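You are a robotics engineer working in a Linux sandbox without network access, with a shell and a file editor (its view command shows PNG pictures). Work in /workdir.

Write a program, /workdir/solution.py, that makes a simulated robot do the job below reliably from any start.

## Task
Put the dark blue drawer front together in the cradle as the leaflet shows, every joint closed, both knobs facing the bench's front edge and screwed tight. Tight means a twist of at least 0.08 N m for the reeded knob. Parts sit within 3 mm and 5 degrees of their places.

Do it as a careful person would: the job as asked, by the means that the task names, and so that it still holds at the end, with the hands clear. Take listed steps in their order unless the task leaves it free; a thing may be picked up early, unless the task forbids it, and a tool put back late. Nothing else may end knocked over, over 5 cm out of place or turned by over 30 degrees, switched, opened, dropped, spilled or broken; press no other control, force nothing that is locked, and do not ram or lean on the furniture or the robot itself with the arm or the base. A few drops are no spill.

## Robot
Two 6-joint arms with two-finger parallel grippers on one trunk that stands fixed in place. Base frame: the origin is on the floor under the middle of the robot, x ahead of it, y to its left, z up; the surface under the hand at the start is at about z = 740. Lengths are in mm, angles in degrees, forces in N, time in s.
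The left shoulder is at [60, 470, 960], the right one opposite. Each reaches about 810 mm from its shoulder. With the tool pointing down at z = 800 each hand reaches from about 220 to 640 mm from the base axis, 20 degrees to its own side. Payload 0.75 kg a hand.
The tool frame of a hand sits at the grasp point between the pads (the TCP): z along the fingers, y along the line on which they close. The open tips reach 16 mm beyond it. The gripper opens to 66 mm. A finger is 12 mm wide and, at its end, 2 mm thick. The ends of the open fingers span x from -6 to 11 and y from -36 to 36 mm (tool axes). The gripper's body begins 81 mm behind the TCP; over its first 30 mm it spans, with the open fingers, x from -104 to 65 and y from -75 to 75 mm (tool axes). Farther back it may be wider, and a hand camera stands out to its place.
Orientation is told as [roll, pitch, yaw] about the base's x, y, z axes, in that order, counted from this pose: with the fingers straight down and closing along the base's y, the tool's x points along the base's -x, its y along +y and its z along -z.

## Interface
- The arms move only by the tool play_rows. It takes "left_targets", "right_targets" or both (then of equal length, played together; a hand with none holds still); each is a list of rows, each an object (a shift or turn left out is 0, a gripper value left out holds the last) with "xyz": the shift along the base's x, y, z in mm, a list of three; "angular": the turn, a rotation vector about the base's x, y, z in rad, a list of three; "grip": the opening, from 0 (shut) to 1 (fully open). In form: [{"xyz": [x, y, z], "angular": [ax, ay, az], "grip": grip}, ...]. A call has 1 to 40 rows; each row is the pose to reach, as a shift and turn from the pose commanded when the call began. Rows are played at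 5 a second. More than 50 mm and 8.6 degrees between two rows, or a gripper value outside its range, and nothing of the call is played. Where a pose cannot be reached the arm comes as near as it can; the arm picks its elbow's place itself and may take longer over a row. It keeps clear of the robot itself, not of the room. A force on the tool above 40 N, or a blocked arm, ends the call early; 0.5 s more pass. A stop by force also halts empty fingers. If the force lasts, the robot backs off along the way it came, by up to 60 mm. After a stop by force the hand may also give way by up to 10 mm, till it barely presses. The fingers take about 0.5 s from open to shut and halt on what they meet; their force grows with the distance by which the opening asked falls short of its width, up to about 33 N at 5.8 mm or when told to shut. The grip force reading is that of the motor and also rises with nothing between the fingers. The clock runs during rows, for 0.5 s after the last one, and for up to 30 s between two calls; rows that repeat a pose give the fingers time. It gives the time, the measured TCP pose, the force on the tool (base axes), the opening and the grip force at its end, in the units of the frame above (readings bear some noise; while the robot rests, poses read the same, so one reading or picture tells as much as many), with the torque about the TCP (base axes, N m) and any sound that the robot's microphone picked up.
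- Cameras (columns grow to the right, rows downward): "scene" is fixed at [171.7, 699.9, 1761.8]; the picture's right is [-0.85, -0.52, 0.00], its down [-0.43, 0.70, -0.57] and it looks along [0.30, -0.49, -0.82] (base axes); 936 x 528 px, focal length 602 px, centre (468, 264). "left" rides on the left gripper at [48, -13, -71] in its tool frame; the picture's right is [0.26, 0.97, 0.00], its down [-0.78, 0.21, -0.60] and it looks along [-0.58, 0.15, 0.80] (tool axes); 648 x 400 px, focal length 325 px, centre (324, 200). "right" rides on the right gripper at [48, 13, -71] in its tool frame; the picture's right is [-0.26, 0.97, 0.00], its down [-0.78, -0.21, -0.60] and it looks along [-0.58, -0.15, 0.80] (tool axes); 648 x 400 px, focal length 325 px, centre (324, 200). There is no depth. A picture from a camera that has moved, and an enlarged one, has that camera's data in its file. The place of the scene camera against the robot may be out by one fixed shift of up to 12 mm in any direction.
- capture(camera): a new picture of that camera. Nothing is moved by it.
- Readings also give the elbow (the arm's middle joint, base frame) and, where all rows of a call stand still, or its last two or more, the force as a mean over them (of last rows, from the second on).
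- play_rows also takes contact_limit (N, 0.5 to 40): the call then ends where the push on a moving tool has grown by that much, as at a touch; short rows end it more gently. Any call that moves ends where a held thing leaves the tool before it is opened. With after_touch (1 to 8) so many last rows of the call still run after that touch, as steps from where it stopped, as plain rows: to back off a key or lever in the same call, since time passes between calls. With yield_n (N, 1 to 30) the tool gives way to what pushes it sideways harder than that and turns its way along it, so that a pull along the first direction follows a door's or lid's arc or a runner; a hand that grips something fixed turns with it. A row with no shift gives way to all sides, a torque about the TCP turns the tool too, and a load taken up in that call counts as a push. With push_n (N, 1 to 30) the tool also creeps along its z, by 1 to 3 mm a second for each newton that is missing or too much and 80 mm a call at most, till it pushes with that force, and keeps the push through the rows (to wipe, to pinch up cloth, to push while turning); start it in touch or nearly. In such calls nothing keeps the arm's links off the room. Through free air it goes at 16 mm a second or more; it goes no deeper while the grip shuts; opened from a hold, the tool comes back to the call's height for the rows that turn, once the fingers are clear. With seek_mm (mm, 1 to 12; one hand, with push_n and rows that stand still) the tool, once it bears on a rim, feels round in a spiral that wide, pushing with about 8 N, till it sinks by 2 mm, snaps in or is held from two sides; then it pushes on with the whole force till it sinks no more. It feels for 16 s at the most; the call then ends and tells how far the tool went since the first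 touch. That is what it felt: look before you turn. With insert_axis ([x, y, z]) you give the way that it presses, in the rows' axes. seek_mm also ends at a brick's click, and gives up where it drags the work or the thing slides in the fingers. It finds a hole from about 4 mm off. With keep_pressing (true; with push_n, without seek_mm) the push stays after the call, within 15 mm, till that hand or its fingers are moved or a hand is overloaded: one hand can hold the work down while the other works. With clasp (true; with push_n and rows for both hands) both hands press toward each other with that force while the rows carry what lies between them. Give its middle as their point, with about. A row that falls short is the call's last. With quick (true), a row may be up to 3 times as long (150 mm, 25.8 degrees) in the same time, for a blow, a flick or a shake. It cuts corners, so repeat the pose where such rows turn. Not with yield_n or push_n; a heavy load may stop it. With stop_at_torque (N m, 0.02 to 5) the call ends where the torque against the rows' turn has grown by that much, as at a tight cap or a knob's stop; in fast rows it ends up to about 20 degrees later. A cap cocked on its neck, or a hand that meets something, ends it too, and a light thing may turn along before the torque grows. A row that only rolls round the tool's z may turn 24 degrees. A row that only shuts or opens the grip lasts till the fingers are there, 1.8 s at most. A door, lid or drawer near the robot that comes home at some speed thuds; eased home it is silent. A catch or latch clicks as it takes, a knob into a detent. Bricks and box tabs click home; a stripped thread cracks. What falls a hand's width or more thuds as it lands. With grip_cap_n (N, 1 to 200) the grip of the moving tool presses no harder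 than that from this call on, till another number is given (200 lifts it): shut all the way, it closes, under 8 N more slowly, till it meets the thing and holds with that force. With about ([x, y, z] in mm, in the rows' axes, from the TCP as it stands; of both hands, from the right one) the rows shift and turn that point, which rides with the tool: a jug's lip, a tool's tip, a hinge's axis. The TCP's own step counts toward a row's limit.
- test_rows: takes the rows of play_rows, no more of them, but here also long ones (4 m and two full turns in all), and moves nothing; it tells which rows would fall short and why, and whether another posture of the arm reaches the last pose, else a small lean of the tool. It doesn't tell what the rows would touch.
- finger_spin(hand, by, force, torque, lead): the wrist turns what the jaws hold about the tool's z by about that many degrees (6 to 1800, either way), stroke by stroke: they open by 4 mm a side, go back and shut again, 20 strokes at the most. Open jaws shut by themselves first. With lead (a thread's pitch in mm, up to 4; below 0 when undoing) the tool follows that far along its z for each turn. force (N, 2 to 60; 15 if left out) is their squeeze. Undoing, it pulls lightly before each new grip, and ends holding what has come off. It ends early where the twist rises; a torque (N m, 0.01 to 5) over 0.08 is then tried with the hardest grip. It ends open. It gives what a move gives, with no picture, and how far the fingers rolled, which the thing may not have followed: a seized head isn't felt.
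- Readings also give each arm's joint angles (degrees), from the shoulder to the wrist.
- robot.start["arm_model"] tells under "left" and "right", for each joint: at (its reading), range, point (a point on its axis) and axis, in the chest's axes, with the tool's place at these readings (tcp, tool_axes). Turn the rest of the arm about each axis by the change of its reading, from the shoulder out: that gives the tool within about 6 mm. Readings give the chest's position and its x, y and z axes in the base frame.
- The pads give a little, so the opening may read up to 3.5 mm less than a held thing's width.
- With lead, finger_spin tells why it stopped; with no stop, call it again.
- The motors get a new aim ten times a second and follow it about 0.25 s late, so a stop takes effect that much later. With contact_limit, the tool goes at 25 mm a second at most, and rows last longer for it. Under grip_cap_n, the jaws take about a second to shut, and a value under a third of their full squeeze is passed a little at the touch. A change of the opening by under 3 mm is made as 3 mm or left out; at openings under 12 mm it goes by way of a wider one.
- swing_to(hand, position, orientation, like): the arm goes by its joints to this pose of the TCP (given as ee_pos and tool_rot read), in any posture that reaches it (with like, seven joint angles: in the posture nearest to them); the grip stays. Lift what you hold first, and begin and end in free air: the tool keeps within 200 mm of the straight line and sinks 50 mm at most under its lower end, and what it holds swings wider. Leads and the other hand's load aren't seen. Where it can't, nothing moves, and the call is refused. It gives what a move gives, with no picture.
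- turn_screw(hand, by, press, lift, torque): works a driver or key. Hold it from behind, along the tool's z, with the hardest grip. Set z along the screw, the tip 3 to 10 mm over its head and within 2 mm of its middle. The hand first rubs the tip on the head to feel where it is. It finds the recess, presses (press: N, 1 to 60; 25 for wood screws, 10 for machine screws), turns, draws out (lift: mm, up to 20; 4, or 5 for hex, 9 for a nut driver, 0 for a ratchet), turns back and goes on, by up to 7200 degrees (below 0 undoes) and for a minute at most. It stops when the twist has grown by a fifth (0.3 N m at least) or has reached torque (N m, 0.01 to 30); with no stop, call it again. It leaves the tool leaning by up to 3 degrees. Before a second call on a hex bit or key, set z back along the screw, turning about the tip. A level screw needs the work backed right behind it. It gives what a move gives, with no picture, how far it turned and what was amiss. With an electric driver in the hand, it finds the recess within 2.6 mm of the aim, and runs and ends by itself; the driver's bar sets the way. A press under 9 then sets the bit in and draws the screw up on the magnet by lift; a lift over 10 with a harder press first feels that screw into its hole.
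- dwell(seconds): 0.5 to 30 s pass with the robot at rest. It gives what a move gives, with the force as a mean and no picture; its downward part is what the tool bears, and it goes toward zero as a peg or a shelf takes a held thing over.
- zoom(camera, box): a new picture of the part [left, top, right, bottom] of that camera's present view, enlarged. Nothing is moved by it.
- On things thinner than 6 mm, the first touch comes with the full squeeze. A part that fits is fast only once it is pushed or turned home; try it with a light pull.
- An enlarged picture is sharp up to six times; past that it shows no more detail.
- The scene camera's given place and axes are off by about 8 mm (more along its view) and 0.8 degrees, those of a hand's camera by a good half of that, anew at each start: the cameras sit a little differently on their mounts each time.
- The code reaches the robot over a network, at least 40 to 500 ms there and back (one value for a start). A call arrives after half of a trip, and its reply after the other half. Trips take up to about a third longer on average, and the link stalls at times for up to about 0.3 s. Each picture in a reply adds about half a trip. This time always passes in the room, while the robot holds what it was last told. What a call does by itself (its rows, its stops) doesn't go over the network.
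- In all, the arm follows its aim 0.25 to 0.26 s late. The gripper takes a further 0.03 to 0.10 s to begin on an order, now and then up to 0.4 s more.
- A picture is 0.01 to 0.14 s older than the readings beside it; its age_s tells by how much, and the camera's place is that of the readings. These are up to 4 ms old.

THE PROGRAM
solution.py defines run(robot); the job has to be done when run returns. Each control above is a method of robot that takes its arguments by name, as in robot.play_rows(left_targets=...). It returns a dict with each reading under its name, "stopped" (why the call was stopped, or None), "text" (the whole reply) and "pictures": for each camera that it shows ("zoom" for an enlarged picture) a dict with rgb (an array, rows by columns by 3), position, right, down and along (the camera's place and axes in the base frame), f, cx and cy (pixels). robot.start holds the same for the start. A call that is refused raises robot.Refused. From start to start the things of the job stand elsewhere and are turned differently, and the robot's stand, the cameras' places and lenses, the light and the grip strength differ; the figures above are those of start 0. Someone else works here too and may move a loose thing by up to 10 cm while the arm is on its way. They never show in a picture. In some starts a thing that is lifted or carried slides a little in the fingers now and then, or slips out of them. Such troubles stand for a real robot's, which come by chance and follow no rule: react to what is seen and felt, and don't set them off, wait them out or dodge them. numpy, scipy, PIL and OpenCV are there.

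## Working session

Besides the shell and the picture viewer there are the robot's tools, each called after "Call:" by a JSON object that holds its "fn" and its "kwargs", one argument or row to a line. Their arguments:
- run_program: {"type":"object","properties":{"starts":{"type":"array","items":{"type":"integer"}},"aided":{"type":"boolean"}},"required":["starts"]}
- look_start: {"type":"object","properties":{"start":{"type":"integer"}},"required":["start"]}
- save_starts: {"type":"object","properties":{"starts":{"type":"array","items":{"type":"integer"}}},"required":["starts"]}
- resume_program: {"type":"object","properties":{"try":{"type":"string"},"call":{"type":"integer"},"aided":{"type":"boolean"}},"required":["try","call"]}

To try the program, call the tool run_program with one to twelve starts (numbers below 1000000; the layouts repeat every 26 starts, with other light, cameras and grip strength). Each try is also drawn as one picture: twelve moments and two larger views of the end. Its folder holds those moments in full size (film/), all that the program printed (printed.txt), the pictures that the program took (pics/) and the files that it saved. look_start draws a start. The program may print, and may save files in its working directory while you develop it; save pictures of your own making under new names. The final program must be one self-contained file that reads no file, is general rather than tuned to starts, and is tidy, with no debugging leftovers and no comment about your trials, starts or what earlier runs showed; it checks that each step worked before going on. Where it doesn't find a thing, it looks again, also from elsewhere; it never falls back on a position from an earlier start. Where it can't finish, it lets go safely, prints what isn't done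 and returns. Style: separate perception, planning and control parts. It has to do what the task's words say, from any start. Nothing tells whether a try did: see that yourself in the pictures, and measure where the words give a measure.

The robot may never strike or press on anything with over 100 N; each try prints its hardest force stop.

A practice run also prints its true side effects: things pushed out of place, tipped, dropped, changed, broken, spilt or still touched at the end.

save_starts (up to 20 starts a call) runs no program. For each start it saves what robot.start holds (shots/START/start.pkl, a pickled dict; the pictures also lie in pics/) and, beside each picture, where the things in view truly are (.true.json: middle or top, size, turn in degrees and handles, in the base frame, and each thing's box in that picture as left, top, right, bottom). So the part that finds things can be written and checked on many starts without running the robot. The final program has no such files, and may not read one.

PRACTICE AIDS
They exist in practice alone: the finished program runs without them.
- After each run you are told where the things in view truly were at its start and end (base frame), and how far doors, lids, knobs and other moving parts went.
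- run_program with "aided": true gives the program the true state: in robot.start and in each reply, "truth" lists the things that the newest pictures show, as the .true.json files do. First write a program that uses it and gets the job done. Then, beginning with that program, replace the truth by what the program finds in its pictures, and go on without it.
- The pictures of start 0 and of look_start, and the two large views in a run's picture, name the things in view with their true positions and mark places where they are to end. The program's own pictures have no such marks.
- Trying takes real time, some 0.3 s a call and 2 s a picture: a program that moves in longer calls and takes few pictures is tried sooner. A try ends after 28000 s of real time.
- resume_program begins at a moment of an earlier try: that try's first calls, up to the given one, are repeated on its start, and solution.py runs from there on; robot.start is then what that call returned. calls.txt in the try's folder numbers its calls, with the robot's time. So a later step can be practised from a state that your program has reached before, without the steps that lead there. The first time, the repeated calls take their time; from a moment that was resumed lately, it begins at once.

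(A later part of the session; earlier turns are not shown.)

Call:
{"fn": "run_program", "kwargs": {
  "starts": [58,62,65,75,76,52,53,54,55,56,57,60],
  "aided": true
}}

```text
start 58: the program ran to its end; ended at 1188 s after 916 calls; force stops 0; side effects: none; picture: runs/028_start58/film.png
truly, at the start (base frame, mm): frame rail middle [417.0, 91.0, 762.0], turned -91.0 degrees; frame rail middle [340.0, 168.0, 750.0], turned -96.0 degrees; frame stile middle [331.0, 477.0, 750.0], turned 8.0 degrees; frame muntin middle [415.0, 498.0, 750.0], turned 10.0 degrees; frame stile middle [548.0, 370.0, 750.0], turned 13.0 degrees; infill panel middle [455.0, -197.0, 764.0], turned -103.0 degrees; infill panel middle [586.0, 33.0, 750.0], turned 100.0 degrees; reeded knob middle [438.0, 632.0, 754.0], turned -72.0 degrees; reeded knob middle [602.0, -216.0, 754.0], turned -175.0 degrees
truly, at the end (base frame, mm): frame rail middle [472.0, 139.0, 774.0], turned -90.0 degrees; frame rail middle [472.0, 139.0, 920.0], turned -90.0 degrees; frame stile middle [472.0, 296.0, 847.0], turned -90.0 degrees; frame muntin middle [472.0, 139.0, 847.0], turned -90.0 degrees; frame stile middle [472.0, -19.0, 847.0], turned 90.0 degrees; infill panel middle [466.0, 60.0, 846.0], turned 90.0 degrees; infill panel middle [465.0, 217.0, 846.0], turned -90.0 degrees; reeded knob middle [453.0, 217.0, 846.0], turned 90.0 degrees; reeded knob middle [453.0, 60.0, 846.0], turned -90.0 degrees
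Setback: the upright isn't where it should be
Setback: the muntin isn't home
Setback: the arm was stopped: out of reach
The drawer front is done.

start 62: the program ran to its end; ended at 1095 s after 737 calls; force stops 0; side effects: none; picture: runs/028_start62/film.png
truly, at the start (base frame, mm): frame rail middle [398.0, 28.0, 762.0], turned -91.0 degrees; frame rail middle [320.0, 26.0, 750.0], turned -86.0 degrees; frame stile middle [312.0, 314.0, 750.0], turned 5.0 degrees; frame muntin middle [398.0, 296.0, 750.0], turned -10.0 degrees; frame stile middle [521.0, 289.0, 750.0], turned 19.0 degrees; infill panel middle [365.0, -313.0, 764.0], turned -90.0 degrees; infill panel middle [565.0, -81.0, 757.0], turned -49.0 degrees; reeded knob middle [467.0, 447.0, 754.0], turned -78.0 degrees; reeded knob middle [345.0, -447.0, 754.0], turned 9.0 degrees; leaflet middle [722.0, 370.0, 873.0], turned -98.0 degrees
truly, at the end (base frame, mm): frame rail middle [472.0, -11.0, 774.0], turned -90.0 degrees; frame rail middle [472.0, -11.0, 920.0], turned -90.0 degrees; frame stile middle [472.0, -169.0, 847.0], turned 90.0 degrees; frame muntin middle [472.0, -11.0, 847.0], turned 90.0 degrees; frame stile middle [472.0, 146.0, 847.0], turned -90.0 degrees; infill panel middle [466.0, -91.0, 846.0], turned -90.0 degrees; infill panel middle [466.0, 67.0, 846.0], turned 90.0 degrees; reeded knob middle [453.0, 67.0, 846.0], turned -90.0 degrees; reeded knob middle [453.0, -91.0, 846.0], turned 90.0 degrees
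The drawer front is done.

start 65: the program ran to its end; ended at 719 s after 480 calls; force stops 0; side effects: none; picture: runs/028_start65/film.png
truly, at the start (base frame, mm): frame rail middle [399.0, -107.0, 762.0], turned -88.0 degrees; frame rail middle [315.0, -155.0, 750.0], turned -92.0 degrees; frame stile middle [334.0, 198.0, 750.0], turned 3.0 degrees; frame muntin middle [403.0, 239.0, 750.0], turned 0.0 degrees; frame stile middle [515.0, 206.0, 750.0], turned -15.0 degrees; infill panel middle [476.0, -563.0, 750.0], turned 161.0 degrees; infill panel middle [572.0, -278.0, 756.0], turned 80.0 degrees; reeded knob middle [472.0, 333.0, 754.0], turned 50.0 degrees; reeded knob middle [447.0, -351.0, 754.0], turned 110.0 degrees
truly, at the end (base frame, mm): frame rail middle [472.0, -110.0, 774.0], turned -90.0 degrees; frame rail middle [315.0, -155.0, 750.0], turned -92.0 degrees; frame stile middle [472.0, -268.0, 847.0], turned 90.0 degrees; frame muntin middle [472.0, -110.0, 847.0], turned 90.0 degrees; frame stile middle [472.0, 48.0, 847.0], turned -90.0 degrees; infill panel middle [466.0, -190.0, 846.0], turned -90.0 degrees; infill panel middle [794.0, -88.0, 750.0], turned -171.0 degrees; reeded knob middle [472.0, 333.0, 754.0], turned 50.0 degrees; reeded knob middle [447.0, -351.0, 754.0], turned 110.0 degrees
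Setback: the upright isn't where it should be
Setback: the panel isn't where it should be
Setback: not found: panel
Setback: not found: panel
Setback: not found: panel
Setback: not found: panel
Setback: not found: panel
Not done: left panel, top rail, left knob, right knob

start 75: the program ran to its end; ended at 995 s after 689 calls; force stops 0; side effects: none; picture: runs/028_start75/film.png
truly, at the start (base frame, mm): frame rail middle [411.0, -13.0, 762.0], turned -90.0 degrees; frame rail middle [336.0, 0.0, 750.0], turned -89.0 degrees; frame stile middle [322.0, 303.0, 750.0], turned 4.0 degrees; frame muntin middle [428.0, 277.0, 750.0], turned -4.0 degrees; frame stile middle [533.0, 311.0, 750.0], turned 0.0 degrees; infill panel middle [353.0, -293.0, 764.0], turned 12.0 degrees; infill panel middle [533.0, -38.0, 759.0], turned -96.0 degrees; reeded knob middle [393.0, 508.0, 754.0], turned -58.0 degrees; reeded knob middle [512.0, -404.0, 754.0], turned 102.0 degrees
truly, at the end (base frame, mm): frame rail middle [471.0, -10.0, 774.0], turned -90.0 degrees; frame rail middle [472.0, -11.0, 920.0], turned -90.0 degrees; frame stile middle [472.0, 147.0, 847.0], turned -90.0 degrees; frame muntin middle [472.0, -11.0, 847.0], turned -90.0 degrees; frame stile middle [472.0, -168.0, 847.0], turned 90.0 degrees; infill panel middle [466.0, -90.0, 846.0], turned 90.0 degrees; infill panel middle [465.0, 68.0, 846.0], turned 90.0 degrees; reeded knob middle [453.0, 68.0, 846.0], turned 90.0 degrees; reeded knob middle [453.0, -90.0, 846.0], turned 90.0 degrees
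Setback: the upright isn't where it should be
The drawer front is done.

start 76: the program ran to its end; ended at 1029 s after 707 calls; force stops 0; side effects: none; picture: runs/028_start76/film.png
truly, at the start (base frame, mm): frame rail middle [394.0, 118.0, 762.0], turned -85.0 degrees; frame rail middle [320.0, 106.0, 750.0], turned -89.0 degrees; frame stile middle [315.0, 426.0, 750.0], turned 1.0 degrees; frame muntin middle [403.0, 399.0, 750.0], turned 0.0 degrees; frame stile middle [475.0, 386.0, 750.0], turned -3.0 degrees; infill panel middle [419.0, -188.0, 764.0], turned 70.0 degrees; infill panel middle [606.0, -174.0, 758.0], turned -35.0 degrees; reeded knob middle [478.0, 506.0, 754.0], turned 159.0 degrees; reeded knob middle [411.0, -347.0, 754.0], turned 102.0 degrees; leaflet middle [721.0, 341.0, 873.0], turned -71.0 degrees
truly, at the end (base frame, mm): frame rail middle [471.0, 91.0, 774.0], turned -90.0 degrees; frame rail middle [472.0, 91.0, 920.0], turned -90.0 degrees; frame stile middle [472.0, 249.0, 847.0], turned -90.0 degrees; frame muntin middle [472.0, 91.0, 847.0], turned -90.0 degrees; frame stile middle [472.0, -66.0, 847.0], turned 90.0 degrees; infill panel middle [466.0, 12.0, 846.0], turned 90.0 degrees; infill panel middle [465.0, 170.0, 846.0], turned -90.0 degrees; reeded knob middle [453.0, 170.0, 846.0], turned -90.0 degrees; reeded knob middle [453.0, 12.0, 846.0], turned 90.0 degrees
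Setback: there is no way for the left arm
The drawer front is done.

start 52: the program ran to its end; ended at 1628 s after 923 calls; force stops 0; side effects: none; picture: runs/028_start52/film.png
truly, at the start (base frame, mm): frame rail middle [394.0, 100.0, 762.0], turned -88.0 degrees; frame rail middle [310.0, 102.0, 750.0], turned -88.0 degrees; frame stile middle [320.0, 384.0, 750.0], turned 2.0 degrees; frame muntin middle [412.0, 423.0, 750.0], turned 5.0 degrees; frame stile middle [496.0, 386.0, 750.0], turned 1.0 degrees; infill panel middle [569.0, -10.0, 756.0], turned 87.0 degrees; infill panel middle [391.0, -352.0, 750.0], turned 55.0 degrees; reeded knob middle [557.0, 390.0, 754.0], turned 169.0 degrees; reeded knob middle [459.0, -139.0, 754.0], turned -161.0 degrees
truly, at the end (base frame, mm): frame rail middle [471.0, 91.0, 774.0], turned -90.0 degrees; frame rail middle [472.0, 91.0, 920.0], turned -90.0 degrees; frame stile middle [472.0, -66.0, 847.0], turned 90.0 degrees; frame muntin middle [472.0, 91.0, 847.0], turned -90.0 degrees; frame stile middle [472.0, 249.0, 847.0], turned -90.0 degrees; infill panel middle [465.0, 170.0, 846.0], turned 90.0 degrees; infill panel middle [465.0, 13.0, 846.0], turned -90.0 degrees; reeded knob middle [453.0, 170.0, 846.0], turned 90.0 degrees; reeded knob middle [453.0, 13.0, 846.0], turned -90.0 degrees
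Setback: the upright isn't where it should be
Setback: not found: upright
Setback: the panel is turned otherwise than it seemed to be
Setback: the panel is turned otherwise than it seemed to be
The drawer front is done.

start 53: the program ran to its end; ended at 1276 s after 956 calls; force stops 0; side effects: none; picture: runs/028_start53/film.png
truly, at the start (base frame, mm): frame rail middle [387.0, 77.0, 762.0], turned -87.0 degrees; frame rail middle [307.0, 30.0, 750.0], turned -91.0 degrees; frame stile middle [332.0, 392.0, 750.0], turned 1.0 degrees; frame muntin middle [438.0, 382.0, 750.0], turned 31.0 degrees; frame stile middle [566.0, 350.0, 750.0], turned 29.0 degrees; infill panel middle [494.0, 74.0, 762.0], turned -173.0 degrees; infill panel middle [588.0, -144.0, 758.0], turned 125.0 degrees; reeded knob middle [377.0, 525.0, 754.0], turned 35.0 degrees; reeded knob middle [424.0, -332.0, 754.0], turned 141.0 degrees
truly, at the end (base frame, mm): frame rail middle [471.0, 91.0, 774.0], turned -90.0 degrees; frame rail middle [472.0, 91.0, 920.0], turned -90.0 degrees; frame stile middle [472.0, -66.0, 847.0], turned 90.0 degrees; frame muntin middle [472.0, 91.0, 847.0], turned -90.0 degrees; frame stile middle [472.0, 249.0, 847.0], turned -90.0 degrees; infill panel middle [465.0, 170.0, 846.0], turned -90.0 degrees; infill panel middle [466.0, 13.0, 846.0], turned -90.0 degrees; reeded knob middle [453.0, 170.0, 846.0], turned 90.0 degrees; reeded knob middle [453.0, 13.0, 846.0], turned 90.0 degrees
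Setback: the upright isn't where it should be
Setback: the panel isn't where it should be
Setback: there is no way for the left arm
Setback: the top rail won't go in
The drawer front is done.

start 54: the program ran to its end; ended at 1602 s after 1065 calls; force stops 2, the hardest at 46 N; side effects: none; picture: runs/028_start54/film.png
truly, at the start (base frame, mm): frame rail middle [382.0, -8.0, 762.0], turned -89.0 degrees; frame rail middle [317.0, -34.0, 750.0], turned -92.0 degrees; frame stile middle [338.0, 314.0, 750.0], turned 5.0 degrees; frame muntin middle [424.0, 291.0, 750.0], turned -13.0 degrees; frame stile middle [557.0, 335.0, 750.0], turned 19.0 degrees; infill panel middle [375.0, -377.0, 760.0], turned 165.0 degrees; infill panel middle [525.0, -5.0, 760.0], turned 149.0 degrees; reeded knob middle [422.0, 434.0, 754.0], turned 113.0 degrees
truly, at the end (base frame, mm): frame rail middle [471.0, -11.0, 774.0], turned -90.0 degrees; frame rail middle [472.0, -11.0, 920.0], turned -90.0 degrees; frame stile middle [472.0, -168.0, 847.0], turned 90.0 degrees; frame muntin middle [472.0, -11.0, 847.0], turned -90.0 degrees; frame stile middle [472.0, 147.0, 847.0], turned -90.0 degrees; infill panel middle [465.0, -89.0, 846.0], turned 90.0 degrees; infill panel middle [465.0, 69.0, 846.0], turned 90.0 degrees; reeded knob middle [453.0, 69.0, 846.0], turned -90.0 degrees; reeded knob middle [453.0, -89.0, 846.0], turned -90.0 degrees
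Setback: the panel is turned otherwise than it seemed to be
Setback: the panel is turned otherwise than it seemed to be
Setback: the panel is turned otherwise than it seemed to be
Setback: the panel isn't where it should be
Setback: the panel is turned otherwise than it seemed to be
Setback: the arm was stopped: stopped in row 31 (left hand): the force on the tool passed its limit at 40 N (the readings are from after the stop); the commanded pose is now the measured one
The drawer front is done.

start 55: the program ran to its end; ended at 1019 s after 764 calls; force stops 0; side effects: none; picture: runs/028_start55/film.png
truly, at the start (base frame, mm): frame rail middle [417.0, 59.0, 762.0], turned -89.0 degrees; frame rail middle [340.0, 62.0, 750.0], turned -96.0 degrees; frame stile middle [311.0, 400.0, 750.0], turned -5.0 degrees; frame muntin middle [395.0, 405.0, 750.0], turned -2.0 degrees; frame stile middle [507.0, 419.0, 750.0], turned -24.0 degrees; infill panel middle [365.0, -213.0, 764.0], turned -90.0 degrees; infill panel middle [581.0, -137.0, 758.0], turned -123.0 degrees; reeded knob middle [509.0, 564.0, 754.0], turned -40.0 degrees; reeded knob middle [431.0, -416.0, 754.0], turned 140.0 degrees
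truly, at the end (base frame, mm): frame rail middle [471.0, 91.0, 774.0], turned -90.0 degrees; frame rail middle [472.0, 91.0, 920.0], turned -90.0 degrees; frame stile middle [472.0, -66.0, 847.0], turned 90.0 degrees; frame muntin middle [472.0, 91.0, 847.0], turned -90.0 degrees; frame stile middle [472.0, 249.0, 847.0], turned -90.0 degrees; infill panel middle [466.0, 13.0, 846.0], turned -90.0 degrees; infill panel middle [466.0, 170.0, 846.0], turned -90.0 degrees; reeded knob middle [453.0, 170.0, 846.0], turned -90.0 degrees; reeded knob middle [453.0, 13.0, 846.0], turned 90.0 degrees
Setback: the panel isn't where it should be
The drawer front is done.

start 56: the program ran to its end; ended at 942 s after 651 calls; force stops 0; side effects: none; picture: runs/028_start56/film.png
truly, at the start (base frame, mm): frame rail middle [557.0, -73.0, 762.0], turned 87.0 degrees; frame rail middle [356.0, -45.0, 750.0], turned -83.0 degrees; frame stile middle [339.0, 284.0, 750.0], turned 0.0 degrees; frame muntin middle [451.0, 267.0, 750.0], turned -1.0 degrees; frame stile middle [521.0, 235.0, 750.0], turned -5.0 degrees; infill panel middle [340.0, -318.0, 763.0], turned 91.0 degrees; infill panel middle [567.0, -399.0, 761.0], turned -108.0 degrees; reeded knob middle [316.0, 431.0, 754.0], turned 92.0 degrees; reeded knob middle [344.0, -445.0, 754.0], turned -93.0 degrees
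truly, at the end (base frame, mm): frame rail middle [472.0, -59.0, 774.0], turned 90.0 degrees; frame rail middle [472.0, -59.0, 920.0], turned -90.0 degrees; frame stile middle [472.0, -216.0, 847.0], turned 90.0 degrees; frame muntin middle [472.0, -59.0, 847.0], turned -90.0 degrees; frame stile middle [472.0, 99.0, 847.0], turned -90.0 degrees; infill panel middle [465.0, 21.0, 846.0], turned -90.0 degrees; infill panel middle [465.0, -138.0, 846.0], turned 90.0 degrees; reeded knob middle [453.0, 21.0, 846.0], turned 90.0 degrees; reeded knob middle [453.0, -138.0, 846.0], turned -90.0 degrees
The drawer front is done.

start 57: the program ran to its end; ended at 1182 s after 775 calls; force stops 0; side effects: none; picture: runs/028_start57/film.png
truly, at the start (base frame, mm): frame rail middle [387.0, 127.0, 762.0], turned -90.0 degrees; frame rail middle [327.0, 61.0, 750.0], turned -90.0 degrees; frame stile middle [330.0, 422.0, 750.0], turned 10.0 degrees; frame muntin middle [447.0, 431.0, 750.0], turned 1.0 degrees; frame stile middle [562.0, 423.0, 750.0], turned -2.0 degrees; infill panel middle [565.0, 64.0, 757.0], turned 128.0 degrees; infill panel middle [542.0, -154.0, 763.0], turned -147.0 degrees; reeded knob middle [371.0, 553.0, 754.0], turned 70.0 degrees; reeded knob middle [579.0, -325.0, 754.0], turned 107.0 degrees
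truly, at the end (base frame, mm): frame rail middle [471.0, 91.0, 774.0], turned -90.0 degrees; frame rail middle [472.0, 92.0, 920.0], turned -90.0 degrees; frame stile middle [472.0, 249.0, 847.0], turned -90.0 degrees; frame muntin middle [472.0, 91.0, 847.0], turned -90.0 degrees; frame stile middle [472.0, -66.0, 847.0], turned 90.0 degrees; infill panel middle [465.0, 170.0, 846.0], turned -90.0 degrees; infill panel middle [466.0, 13.0, 846.0], turned -90.0 degrees; reeded knob middle [453.0, 170.0, 846.0], turned -91.0 degrees; reeded knob middle [453.0, 13.0, 846.0], turned -90.0 degrees
The drawer front is done.

start 60: the program ran to its end; ended at 1181 s after 871 calls; force stops 0; side effects: none; picture: runs/028_start60/film.png
truly, at the start (base frame, mm): frame rail middle [388.0, -31.0, 762.0], turned -93.0 degrees; frame rail middle [325.0, -77.0, 750.0], turned -88.0 degrees; frame stile middle [330.0, 246.0, 750.0], turned -6.0 degrees; frame muntin middle [457.0, 278.0, 750.0], turned -8.0 degrees; frame stile middle [587.0, 265.0, 750.0], turned 14.0 degrees; infill panel middle [365.0, -363.0, 764.0], turned -90.0 degrees; infill panel middle [570.0, -53.0, 757.0], turned -121.0 degrees; reeded knob middle [319.0, 354.0, 754.0], turned -75.0 degrees; reeded knob middle [445.0, -565.0, 754.0], turned -58.0 degrees
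truly, at the end (base frame, mm): frame rail middle [472.0, -61.0, 774.0], turned -90.0 degrees; frame rail middle [472.0, -61.0, 920.0], turned -90.0 degrees; frame stile middle [472.0, 96.0, 847.0], turned -90.0 degrees; frame muntin middle [472.0, -61.0, 847.0], turned -90.0 degrees; frame stile middle [472.0, -219.0, 847.0], turned 90.0 degrees; infill panel middle [466.0, 17.0, 846.0], turned -90.0 degrees; infill panel middle [466.0, -140.0, 846.0], turned -90.0 degrees; reeded knob middle [453.0, 17.0, 846.0], turned -90.0 degrees; reeded knob middle [453.0, -140.0, 846.0], turned 90.0 degrees
Setback: the upright isn't where it should be
Setback: there is no way for the right arm
The drawer front is done.
```

```bash
cd /workdir && grep -vE "^\S+ \S+     (lift|settle)" runs/028_start65/log.txt | tail -60 | cut -c1-240
```

```text
[236 308]     look upright 41 d0.4/0.2 237/295 94/101   ERR [-0.6  0.3 -0.8]
[241 311]     look upright 41 d0.4/0.1 261/282 88/96 92/99   ERR [0.1 0.8 1.3]
[241 311]   STEP muntin 10.0 [0. 0. 0.]
[245 314]     look upright 41 d0.1/0.2 258/275 80/83   ERR [-1.3 -0.5  1.1]
[245 314]   PUSH muntin 5
[248 316]     look upright 41 d0.3/0.6 247/274 73/76   ERR [ 0.3 -0.6  0.8]
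[253 320]     look upright 41 d1.1/0.8 355/368 75/79   
[254 322] checkpoint
[254 322] PICK panel 38 right w5 at[-21.  -4.  -4.] z[1.  0.2 0.2] x[-0.3  0.7  0.7] cost 0.1 q [-18.  34.  89.  12.  67.  40.] right panel
[256 331]     look panel 38 d1.5/0.1 0/0 62/65   
[258 333]     look panel 38 d0.5/0.2 0/0 73/75   
[262 337]     look panel 38 d0.3/0.4 0/0 59/60   
[262 337]   held w5 at[-21.  -4.  -4.] z[1.  0.2 0.2] x[-0.3  0.7  0.7] width 3.6
[262 337] INSERT right panel right cost 0.1 q [ 59.  16. 111. -94.  69.  80.]
[264 346]     look panel 38 d0.6/0.2 0/0 58/59   
[268 351]     look panel 38 d0.2/0.3 99/103 116/123   
[271 353]     look panel 38 d0.1/0.1 101/107 116/128 119/128 46/124   
[271 353]   STEP right panel 129 [0. 0. 0.]
[274 354]     look panel 38 d0.7/0.3 105/113 108/125 116/123 43/121   
[278 357]     look panel 38 d0.0/0.1 131/135 94/95   
[278 357]   STEP right panel 109 [0. 0. 0.]
[281 359]     look panel 38 d0.1/0.1 126/126 87/88   ERR [-0.3  0.5 -0.3]
[281 359]   PUSH right panel 5
[290 369]     look panel 38 d0.9/1.5 83/84 27/28   ERR [-0.4 -1.2 -1.6]
[295 374]     look panel 38 d1.8/0.3 48/48 43/43   ERR [ 0.4  0.2 -1. ]
[296 376] checkpoint
[296 376] PICK panel 24 right w5 at[-23.  -2.   1.] z[ 0.9  0.4 -0.2] x[ 0.5 -0.8  0.3] cost 1.2 q [  9.  56.  51.  30.  83. -99.] left panel
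[298 386]     look panel 24 d0.3/0.2 44/46 54/55   ERR [ 0.8 -0.1 -0.1]
[300 387]     look panel 24 d0.1/0.2 47/52 59/59   ERR [ 0.8 -0.3 -0.2]
[305 393]     look panel 24 d0.6/0.1 0/0 26/26   ERR [-0.4  0.2 -2. ]
[305 393]   held w5 at[-23.  -3.   2.] z[ 0.9  0.4 -0.2] x[ 0.5 -0.8  0.3] width 3.4
[305 393] INSERT left panel right cost 0.2 q [  59.   21.  102. -120.   38.   23.]
[307 407]   ! play_rows stopped in row 37 (right hand): the held thing left the tool; the commanded pose is now the measured one | heard: thud stopped in row 37 (right hand): the held thing left the tool; the commanded pose is now the measu
[307 407] SETBACK Lost("the panel isn't where it should be") ['fill', 'deliver', 'insert', 'travel', 'follow']
[308 408] checkpoint
[323 429] survey tied 8 of 8 ra12[ 317 -151  749] ra16[ 474 -106  774] cr28[ 474 -105  740] kn32[ 449 -346  740] pa38[ 475 -186  845] mu41[ 474 -106  847] st48[ 475 -264  847] kn58[474 338 739] st69[474  53 847] ['panel'] 3s
[333 443] survey tied 14 of 14 ra12[ 318 -150  749] ra16[ 475 -105  774] cr28[ 476 -104  740] kn32[ 451 -345  740] pa38[ 476 -184  846] mu41[ 475 -105  847] st48[ 476 -262  847] kn58[474 339 739] st69[475  54 847] ['panel'] 7s
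[342 462] survey tied 20 of 20 ra12[ 320 -150  749] ra16[ 478 -104  774] cr28[ 478 -103  740] kn32[ 454 -345  740] pa38[ 478 -183  846] mu41[ 477 -103  847] st48[ 478 -261  847] kn58[475 340 739] st69[476  54 847] ['panel'] 10s
[342 462] SETBACK Setback('not found: panel') ['take_stock', 'survey']
[343 474] checkpoint
[357 489] survey tied 8 of 8 ra12[ 320 -150  749] ra16[ 478 -104  774] cr28[ 478 -104  740] kn32[ 454 -345  740] pa38[ 478 -184  846] mu41[ 477 -104  847] st48[ 478 -262  847] kn58[476 340 739] st69[477  54 847] ['panel'] 3s
[367 503] survey tied 14 of 14 ra12[ 321 -149  749] ra16[ 478 -103  774] cr28[ 478 -103  740] kn32[ 454 -344  740] pa38[ 478 -183  846] mu41[ 477 -103  847] st48[ 479 -261  847] kn58[476 341 739] st69[477  55 847] ['panel'] 6s
[376 521] survey tied 20 of 20 ra12[ 320 -148  749] ra16[ 478 -102  774] cr28[ 478 -102  740] kn32[ 454 -343  740] pa38[ 478 -181  846] mu41[ 477 -102  847] st48[ 478 -259  847] kn58[475 342 739] st69[476  56 847] ['panel'] 11s
[376 521] SETBACK Setback('not found: panel') ['take_stock', 'survey']
[377 534] checkpoint
[391 549] survey tied 8 of 8 ra12[ 320 -149  749] ra16[ 478 -102  774] cr28[ 478 -102  740] kn32[ 455 -343  740] pa38[ 479 -182  846] mu41[ 477 -102  847] st48[ 479 -260  847] st69[476  55 847] kn112[474 342 740] ['panel'] 4s
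[401 564] survey tied 14 of 14 ra12[ 320 -149  749] ra16[ 478 -103  774] cr28[ 478 -102  740] kn32[ 455 -344  740] pa38[ 478 -182  846] mu41[ 476 -103  847] st48[ 478 -260  847] st69[476  55 847] kn112[473 341 740] ['panel'] 6s
[410 583] survey tied 20 of 20 ra12[ 320 -149  749] ra16[ 477 -101  774] cr28[ 477 -101  740] kn32[ 455 -343  740] pa38[ 478 -181  846] mu41[ 476 -101  847] st48[ 478 -259  847] st69[475  56 847] kn112[472 342 740] ['panel'] 10s
[410 583] SETBACK Setback('not found: panel') ['take_stock', 'survey']
[411 595] checkpoint
[425 611] survey tied 8 of 8 ra12[ 320 -146  749] ra16[478 -99 774] cr28[478 -99 740] kn32[ 456 -340  740] pa38[ 479 -179  846] mu41[477 -99 847] st48[ 479 -256  847] st69[476  59 847] kn112[473 346 740] ['panel'] 3s
[435 625] survey tied 14 of 14 ra12[ 322 -144  749] ra16[479 -96 774] cr28[479 -96 740] kn32[ 457 -337  740] pa38[ 480 -176  846] mu41[478 -96 847] st48[ 481 -254  847] st69[476  61 847] kn112[472 348 740] ['panel'] 6s
[444 643] survey tied 20 of 20 ra12[ 321 -141  749] ra16[478 -93 774] cr28[478 -93 740] kn32[ 457 -334  740] pa38[ 479 -173  846] mu41[477 -93 847] st48[ 480 -250  847] st69[475  65 847] kn138[471 351 740] ['panel'] 13s
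[444 643] SETBACK Setback('not found: panel') ['take_stock', 'survey']
[445 658] checkpoint
[459 672] survey tied 8 of 8 ra12[ 318 -142  749] ra16[475 -94 774] cr28[475 -94 740] kn32[ 454 -336  740] pa38[ 476 -174  846] mu41[474 -94 847] st48[ 477 -252  847] st69[472  63 847] kn138[468 350 740] ['panel'] 3s
[469 686] survey tied 14 of 14 ra12[ 318 -138  749] ra16[475 -89 774] cr28[475 -89 740] kn32[ 455 -331  740] pa38[ 476 -169  846] mu41[474 -90 847] st48[ 477 -247  847] st69[471  68 847] kn138[465 354 740] ['panel'] 6s
[478 704] survey tied 20 of 20 ra12[ 319 -137  749] ra16[476 -88 774] cr28[476 -88 740] kn32[ 456 -330  740] pa38[ 478 -168  846] mu41[475 -89 847] st48[ 479 -246  847] st69[472  69 847] kn138[466 355 740] ['panel'] 10s
[478 704] SETBACK Setback('not found: panel') ['take_stock', 'survey']
[480 719] END Not done: left panel, top rail, left knob, right knob
```

View /workdir/runs/028_start65/film.png

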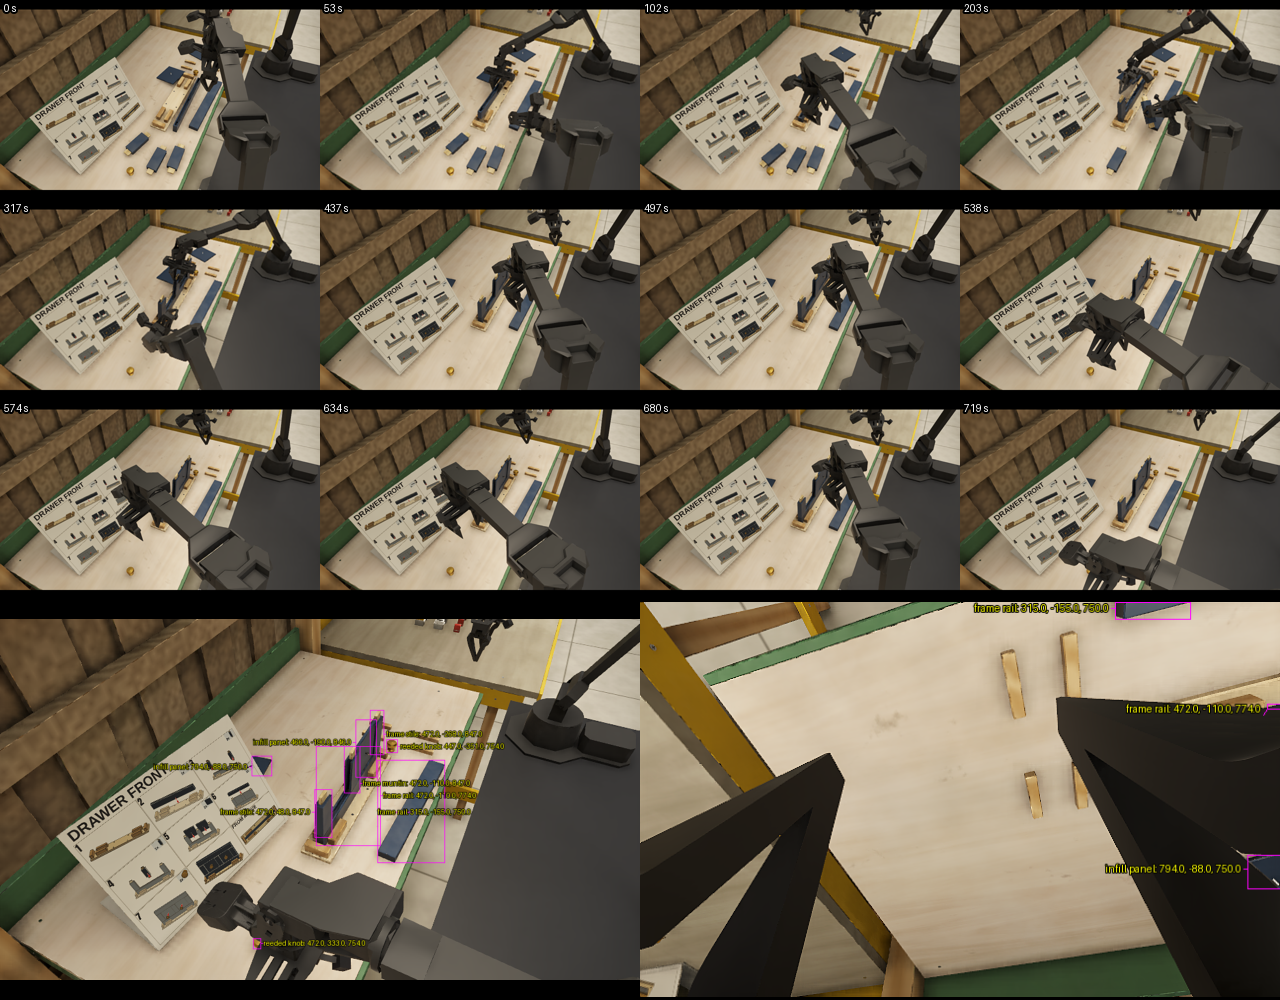

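```bash
cd /workdir && sed -n 304,309p runs/028_start65/calls.txt | cut -c1-600; ls runs/028_start65 | head -20; grep -h "held thing left" runs/02[268]_start*/log.txt | cut -c1-110
```

```text
304 392.6 s play_rows
305 392.8 s capture
306 398.4 s play_rows
307 407.4 s play_rows
308 408.4 s play_rows
309 410.9 s play_rows
calls.txt
film
film.png
log.txt
look0013.jpg
look0013.pkl
look0015.jpg
look0015.pkl
look0018.jpg
look0018.pkl
look0020.jpg
look0020.pkl
look0024.jpg
look0024.pkl
look0026.jpg
look0026.pkl
look0030.jpg
look0030.pkl
look0034.jpg
look0034.pkl
[108 170]   ! play_rows stopped in row 6 (left hand): the held thing left the tool; the commanded pose is now 
[766 1062]   ! play_rows stopped in row 16 (left hand): the held thing left the tool; the commanded pose is no
[25 43]   ! play_rows stopped in row 6 (left hand): the held thing left the tool; the commanded pose is now th
[67 124]   ! play_rows stopped in row 6 (left hand): the held thing left the tool; the commanded pose is now t
[632 1140]   ! play_rows stopped in row 6 (right hand): the held thing left the tool; the commanded pose is no
[315 503]   ! play_rows stopped in row 10 (left hand): the held thing left the tool; the commanded pose is now
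[338 548]   ! play_rows stopped in row 6 (left hand): the held thing left the tool; the commanded pose is now 
[65 102]   ! play_rows stopped in row 6 (left hand): the held thing left the tool; the commanded pose is now t
[398 581]   ! play_rows stopped in row 6 (right hand): the held thing left the tool; the commanded pose is now
[283 394]   ! play_rows stopped in row 1 (left hand): the held thing left the tool; the commanded pose is now 
[194 264]   ! play_rows stopped in row 6 (left hand): the held thing left the tool; the commanded pose is now 
[324 422]   ! play_rows stopped in row 8 (right hand): the held thing left the tool; the commanded pose is now
[1078 1482]   ! play_rows stopped in row 16 (left hand): the held thing left the tool; the commanded pose is n
[1238 1728]   ! play_rows stopped in row 16 (left hand): the held thing left the tool; the commanded pose is n
[1265 1768]   ! play_rows stopped in row 16 (left hand): the held thing left the tool; the commanded pose is n
[1559 2122]   ! play_rows stopped in row 16 (left hand): the held thing left the tool; the commanded pose is n
[227 284]   ! play_rows stopped in row 6 (left hand): the held thing left the tool; the commanded pose is now 
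[270 358]   ! play_rows stopped in row 7 (left hand): the held thing left the tool; the commanded pose is now 
[695 884]   ! play_rows stopped in row 4 (left hand): the held thing left the tool; the commanded pose is now 
[1037 1380]   ! play_rows stopped in row 18 (left hand): the held thing left the tool; the commanded pose is n
[1201 1626]   ! play_rows stopped in row 15 (left hand): the held thing left the tool; the commanded pose is n
[1398 1917]   ! play_rows stopped in row 16 (left hand): the held thing left the tool; the commanded pose is n
[1840 2807]   ! play_rows stopped in row 16 (left hand): the held thing left the tool; the commanded pose is n
[120 169]   ! play_rows stopped in row 6 (left hand): the held thing left the tool; the commanded pose is now 
[454 660]   ! play_rows stopped in row 17 (left hand): the held thing left the tool; the commanded pose is now
[307 407]   ! play_rows stopped in row 37 (right hand): the held thing left the tool; the commanded pose is no
```

```bash
cd /workdir && for s in 58 75 76 52 53 54 55 60; do echo "== $s"; grep -E "SETBACK|PICK|LAY|PASS|INSERT|RESEAT|INSPECT|TIGHT|  ! " runs/028_start$s/log.txt | grep -B2 -A2 -E "SETBACK" | cut -c1-210; done
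```

```text
== 58
[13 26] SETBACK Lost("the upright isn't where it should be") ['take_stock', 'identify', 'expect']
[35 65] PICK panel 18 left w5 at[-23.   5.  -2.] z[ 0.8 -0.6  0.2] x[ 0.6  0.7 -0.3] cost 8.7 q [ 35.  56.  56.  26.  34. -40.] None
[44 78] LAY panel 18 [549. 550. 744.] cost 1.4
--
[204 281] PICK upright 34 left w45 at[-8.  0. -6.] z[1.  0.  0.3] x[-0.3  0.   1. ] cost 0.3 q [-14.  20. 118.  22.  44.  71.] muntin
[213 296] INSERT muntin left cost 0.2 q [  56.   31.  109. -108.   58.  141.]
[269 349] SETBACK Setback("the muntin isn't home") ['fill', 'deliver', 'insert', 'fit', 'check_home']
[270 350] RESEAT muntin
[292 373] PICK panel 18 left w5 at[-21.   4.  -4.] z[ 1.  -0.2  0.2] x[-0.3 -0.7  0.7] cost 0.2 q [-15.  33.  92.  17.  47. 113.] left panel
--
[705 897] TIGHTEN right knob
[707 911]   ! play_rows None | left hand out of reach, approached as far as the arm can: row 24 (row 24: the arm would meet the robot's body; short by 3.0 mm and 2.0 degrees)
[707 911] SETBACK Setback('the arm was stopped: out of reach') ['tighten', 'travel', 'follow']
[711 923] INSPECT ['top rail'] ['top rail', 'right knob'] 5.4 [ 0.6 -0.6 -0.5] [-2.4 -1.1 -0.6] [-1.3 -0.5  1.6] [-1.9 -0.4  0.5] [-2.1  0.6 -0.8] [-1.8 -0.5 -0.2] [-5.4 -0.4  1.2] [-2.8 -1.1 -0.9] [-6.3 -0.2 -
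[712 924] RESEAT top rail
== 75
[13 27] SETBACK Lost("the upright isn't where it should be") ['take_stock', 'identify', 'expect']
[35 68] PICK panel 57 right w5 at[-23.  -2.  -2.] z[0.9 0.3 0.3] x[ 0.5 -0.6 -0.6] cost 7.1 q [40. 54. 51.  6. 53. -0.] None
[43 79] LAY panel 57 [ 460.8 -530.5  744. ] cost 0.9
== 76
[310 427] PICK rail 16 right w45 at[-8. 35.  0.] z[ 0.9 -0.3  0. ] x[-0.3 -0.9  0. ] cost 3.1 q [ 60.  49.  66.  13.  49. 142.] top rail
[319 443] PASS rail 16 w20 at[  0.  -4. -12.] z[0.  0.3 1. ] x[ 0.   1.  -0.3] cost 0.2 [374.   30.1 901.2]
[321 449] SETBACK Setback('there is no way for the left arm') ['fill', 'deliver', 'pass_on', 'travel']
[322 451] PASS rail 16 w20 at[  0.  -4. -12.] z[0.  0.3 1. ] x[ 0.   1.  -0.3] cost 0.3 [390.5   2.1 919. ]
[338 478] INSERT top rail left cost 0.0 q [ 39.  35.  54.  11.  81. 128.]
== 52
[87 169] PICK upright 44 left w45 at[-11.   0.  -1.] z[0.9 0.  0.5] x[ 0.5  0.  -0.9] cost 0.6 q [  -4.   10.  141.   45.   39. -129.] left stile
[96 188] INSERT left stile left cost 0.2 q [  38.   12.  133. -119.   39.  -34.]
[125 227] SETBACK Lost("the upright isn't where it should be") ['fill', 'deliver', 'insert', 'fit', 'find', 'expect']
[161 348] SETBACK Setback('not found: upright') ['take_stock', 'survey']
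[183 434] PICK panel 24 left w5 at[-22.   6.  -2.] z[ 0.7 -0.7  0.3] x[ 0.7  0.6 -0.3] cost 9.0 q [ 33.  58.  55.  48.  41. -66.] None
[185 443] SETBACK Setback('the panel is turned otherwise than it seemed to be') ['fill', 'clear_away', 'pick', 'close_on', 'find', 'expect']
[186 445] PICK panel 24 right w5 at[-17.  -4.  10.] z[ 0.7  0.3 -0.7] x[-0.7  0.3 -0.6] cost 8.0 q [ 32.  53.  65.  54.  34. 109.] None
[188 452] SETBACK Setback('the panel is turned otherwise than it seemed to be') ['fill', 'clear_away', 'pick', 'close_on', 'find', 'expect']
[204 483] PICK panel 24 right w5 at[-23.   5.   2.] z[ 0.8 -0.6 -0.2] x[0.6 0.7 0.3] cost 9.1 q [ 35.  57.  52.  32.  43. -46.] None
[214 498] LAY panel 24 [ 614.  -395.3  744. ] cost 1.4
== 53
[112 151] PICK upright 41 left w45 at[-10.   0.  -1.] z[ 1.   0.  -0.3] x[0.3 0.  1. ] cost 2.1 q [ 26.  13. 129. -19.  46. 132.] right stile
[120 169]   ! play_rows stopped in row 6 (left hand): the held thing left the tool; the commanded pose is now the measured one | stopped in row 6 (left hand): the held thing left the tool; the commanded pose is
[120 169] SETBACK Lost("the upright isn't where it should be") ['fill', 'pick', 'glide', 'follow']
[138 201] PICK upright 61 left w45 at[-10.   0.  -1.] z[ 1.   0.  -0.3] x[0.3 0.  1. ] cost 2.0 q [ 26.  14. 129. -19.  46. 131.] right stile
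[148 217] PASS upright 61 w20 at[ -0.   2. -36.] z[0.  0.3 0.9] x[ 0.  -0.9  0.3] cost 0.4 [403.2 -24.  862.4]
--
[273 374] INSERT left panel left cost 0.1 q [ 59.  15. 110. -94.  62. 101.]
[307 414] PICK panel 22 right w5 at[-23.   1.  -2.] z[ 0.9 -0.2  0.4] x[ 0.5  0.3 -0.8] cost 1.1 q [ 35.  51.  58. -14.  54.  29.] right panel
[309 420] SETBACK Lost("the panel isn't where it should be") ['fill', 'pick', 'close_on', 'find', 'expect']
[325 450] PICK panel 70 right w5 at[-23.   1.  -2.] z[ 0.9 -0.2  0.4] x[ 0.5  0.3 -0.8] cost 1.2 q [24. 51. 61. -5. 41. 10.] right panel
[335 463] INSERT right panel right cost 0.3 q [ 66.  30.  78. -75.  51. -61.]
[374 504] PICK rail 7 right w45 at[-8. 35.  0.] z[ 0.9 -0.3  0. ] x[-0.3 -0.9  0. ] cost 2.6 q [ 58.  35.  92.  16.  37. 138.] top rail
[383 521] PASS rail 7 w20 at[  0.  -4. -12.] z[0.  0.3 1. ] x[ 0.   1.  -0.3] cost 0.3 [348.9 -42.1 900. ]
[385 527] SETBACK Setback('there is no way for the left arm') ['fill', 'deliver', 'pass_on', 'travel']
[386 529] PASS rail 7 w20 at[  0.  -4. -12.] z[0.  0.3 1. ] x[ 0.   1.  -0.3] cost 0.3 [390.5   2.1 919. ]
[403 562] INSERT top rail left cost 0.0 q [ 39.  35.  52.  11.  83. 128.]
[559 676] SETBACK Setback("the top rail won't go in") ['deliver', 'insert', 'fit', 'enter']
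[560 677] INSERT top rail left cost 0.1 q [ 35.  34.  58.  24.  75. 121.]
[637 762] PICK knob 51 left w30 at[-30.  -0.   3.] z[ 0.9  0.  -0.3] x[0.3 0.  0.9] cost 0.2 q [ -23.   18.  120.   25.   53. -129.] left knob
== 54
[336 476] PICK panel 31 left w5 at[-21.  -0.  -6.] z[1.  0.  0.3] x[-0.3  0.   1. ] cost 0.2 q [-9. 41. 76.  7. 76. 21.] left panel
[345 493] INSERT left panel left cost 0.1 q [ 64.  25.  92. -88.  61. 114.]
[408 572] SETBACK Setback('the panel is turned otherwise than it seemed to be') ['fill', 'deliver', 'insert', 'fit', 'enter', 'find', 'expect']
[409 573] INSERT left panel left cost 1.1 q [  63.   24.  106. -114.   62. -149.]
[414 592] SETBACK Setback('the panel is turned otherwise than it seemed to be') ['deliver', 'insert', 'find', 'expect']
[415 594] INSERT left panel left cost 0.3 q [ 65.  27.  92. -92.  67. 105.]
[450 645] SETBACK Setback('the panel is turned otherwise than it seemed to be') ['deliver', 'insert', 'fit', 'enter', 'find', 'expect']
[451 646] LAY panel 31 [366.6 314.3 744. ] cost 0.6
[454 660]   ! play_rows stopped in row 17 (left hand): the held thing left the tool; the commanded pose is now the measured one | stops so far: 1, the hardest at 46 N stopped in row 17 (left hand): the held thi
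[454 660] SETBACK Lost("the panel isn't where it should be") ['deliver', 'move_aside', 'lay_down', 'glide', 'follow']
[470 688] PICK panel 70 left w5 at[-21.  -0.   6.] z[ 1.   0.  -0.3] x[-0.3  0.  -1. ] cost 0.2 q [ 25.  24. 107.   2.  63.   9.] left panel
[478 700] INSERT left panel left cost 0.1 q [ 64.  25.  92. -90.  62. 115.]
[510 748] SETBACK Setback('the panel is turned otherwise than it seemed to be') ['fill', 'deliver', 'insert', 'fit', 'enter', 'find', 'expect']
[511 749] LAY panel 70 [529.8 302.7 744. ] cost 0.9
[515 768]   ! play_rows stopped in row 31 (left hand): the force on the tool passed its limit at 40 N (the readings are from after the stop); the commanded pose is now the measured one | stops so far: 2, the ha
[515 768] SETBACK Setback('the arm was stopped: stopped in row 31 (left hand): the force on the tool passed its limit at 40 N (t ['deliver', 'move_aside', 'lay_down', 'glide', 'follow']
[516 770] INSERT left panel left cost 0.1 q [ 64.  23.  94. -87.  59. 115.]
[592 863] PICK rail 28 left w45 at[ -8. -35.  -0.] z[0.9 0.3 0. ] x[-0.3  0.9  0. ] cost 3.4 q [ 56.  36.  89.  17.  39. 132.] top rail
== 55
[261 304] PICK panel 18 right w5 at[-23.  -2.  -2.] z[0.9 0.3 0.3] x[ 0.5 -0.6 -0.6] cost 3.3 q [ 38.  49.  61. -18.  52.  33.] left panel
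[271 318] PASS panel 18 w8 at[ 0.  5. 47.] z[ 0.  -0.3 -0.9] x[ 0.  -0.9  0.3] cost 0.4 [366.1  36.1 865.6]
[280 340] SETBACK Lost("the panel isn't where it should be") ['fill', 'deliver', 'pass_on', 'close_on', 'find', 'expect']
[281 342] PASS panel 18 w8 at[ 0.  5. 47.] z[ 0.  -0.3 -0.9] x[ 0.  -0.9  0.3] cost 0.5 [362.   34.3 906.8]
[297 375] INSERT left panel left cost 0.2 q [ 30.  20.  65.  15.  83. 119.]
== 60
[43 67] INSERT bottom rail right cost 0.2 q [ 41.  44.  65.  11.  60. 126.]
[79 96] PICK upright 51 left w45 at[-8.  0. -6.] z[1.  0.  0.3] x[-0.3  0.   1. ] cost 0.4 q [ 15.  45.  70.  15.  58. 113.] left stile
[81 107] SETBACK Lost("the upright isn't where it should be") ['fill', 'pick', 'close_on', 'find', 'expect']
[99 139] PICK upright 42 left w45 at[-8.  0. -6.] z[1.  0.  0.3] x[-0.3  0.   1. ] cost 0.6 q [ 30.  14. 129.  26.  33.  93.] left stile
[108 154] INSERT left stile left cost 0.1 q [  60.   34.  102. -101.   59.  135.]
[154 194] PICK upright 71 left w45 at[-11.  -0. -19.] z[0.9 0.  0.5] x[ 0.5  0.  -0.9] cost 2.6 q [ 16.  47.  71.  30.  51. -74.] right stile
[162 211] PASS upright 71 w20 at[ 0. -4. 34.] z[ 0.  0. -1.] x[0. 1. 0.] cost 0.4 [357.7 -52.3 870.2]
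[164 220] SETBACK Setback('there is no way for the right arm') ['fill', 'deliver', 'pass_on', 'travel']
[165 221] PASS upright 71 w20 at[ 0.  4. 34.] z[ 0.  0. -1.] x[ 0. -1.  0.] cost 0.4 [336.5 -48.2 889.3]
[180 242] INSERT right stile right cost 0.0 q [ 32.  27.  76.  -0.  77. -58.]
```

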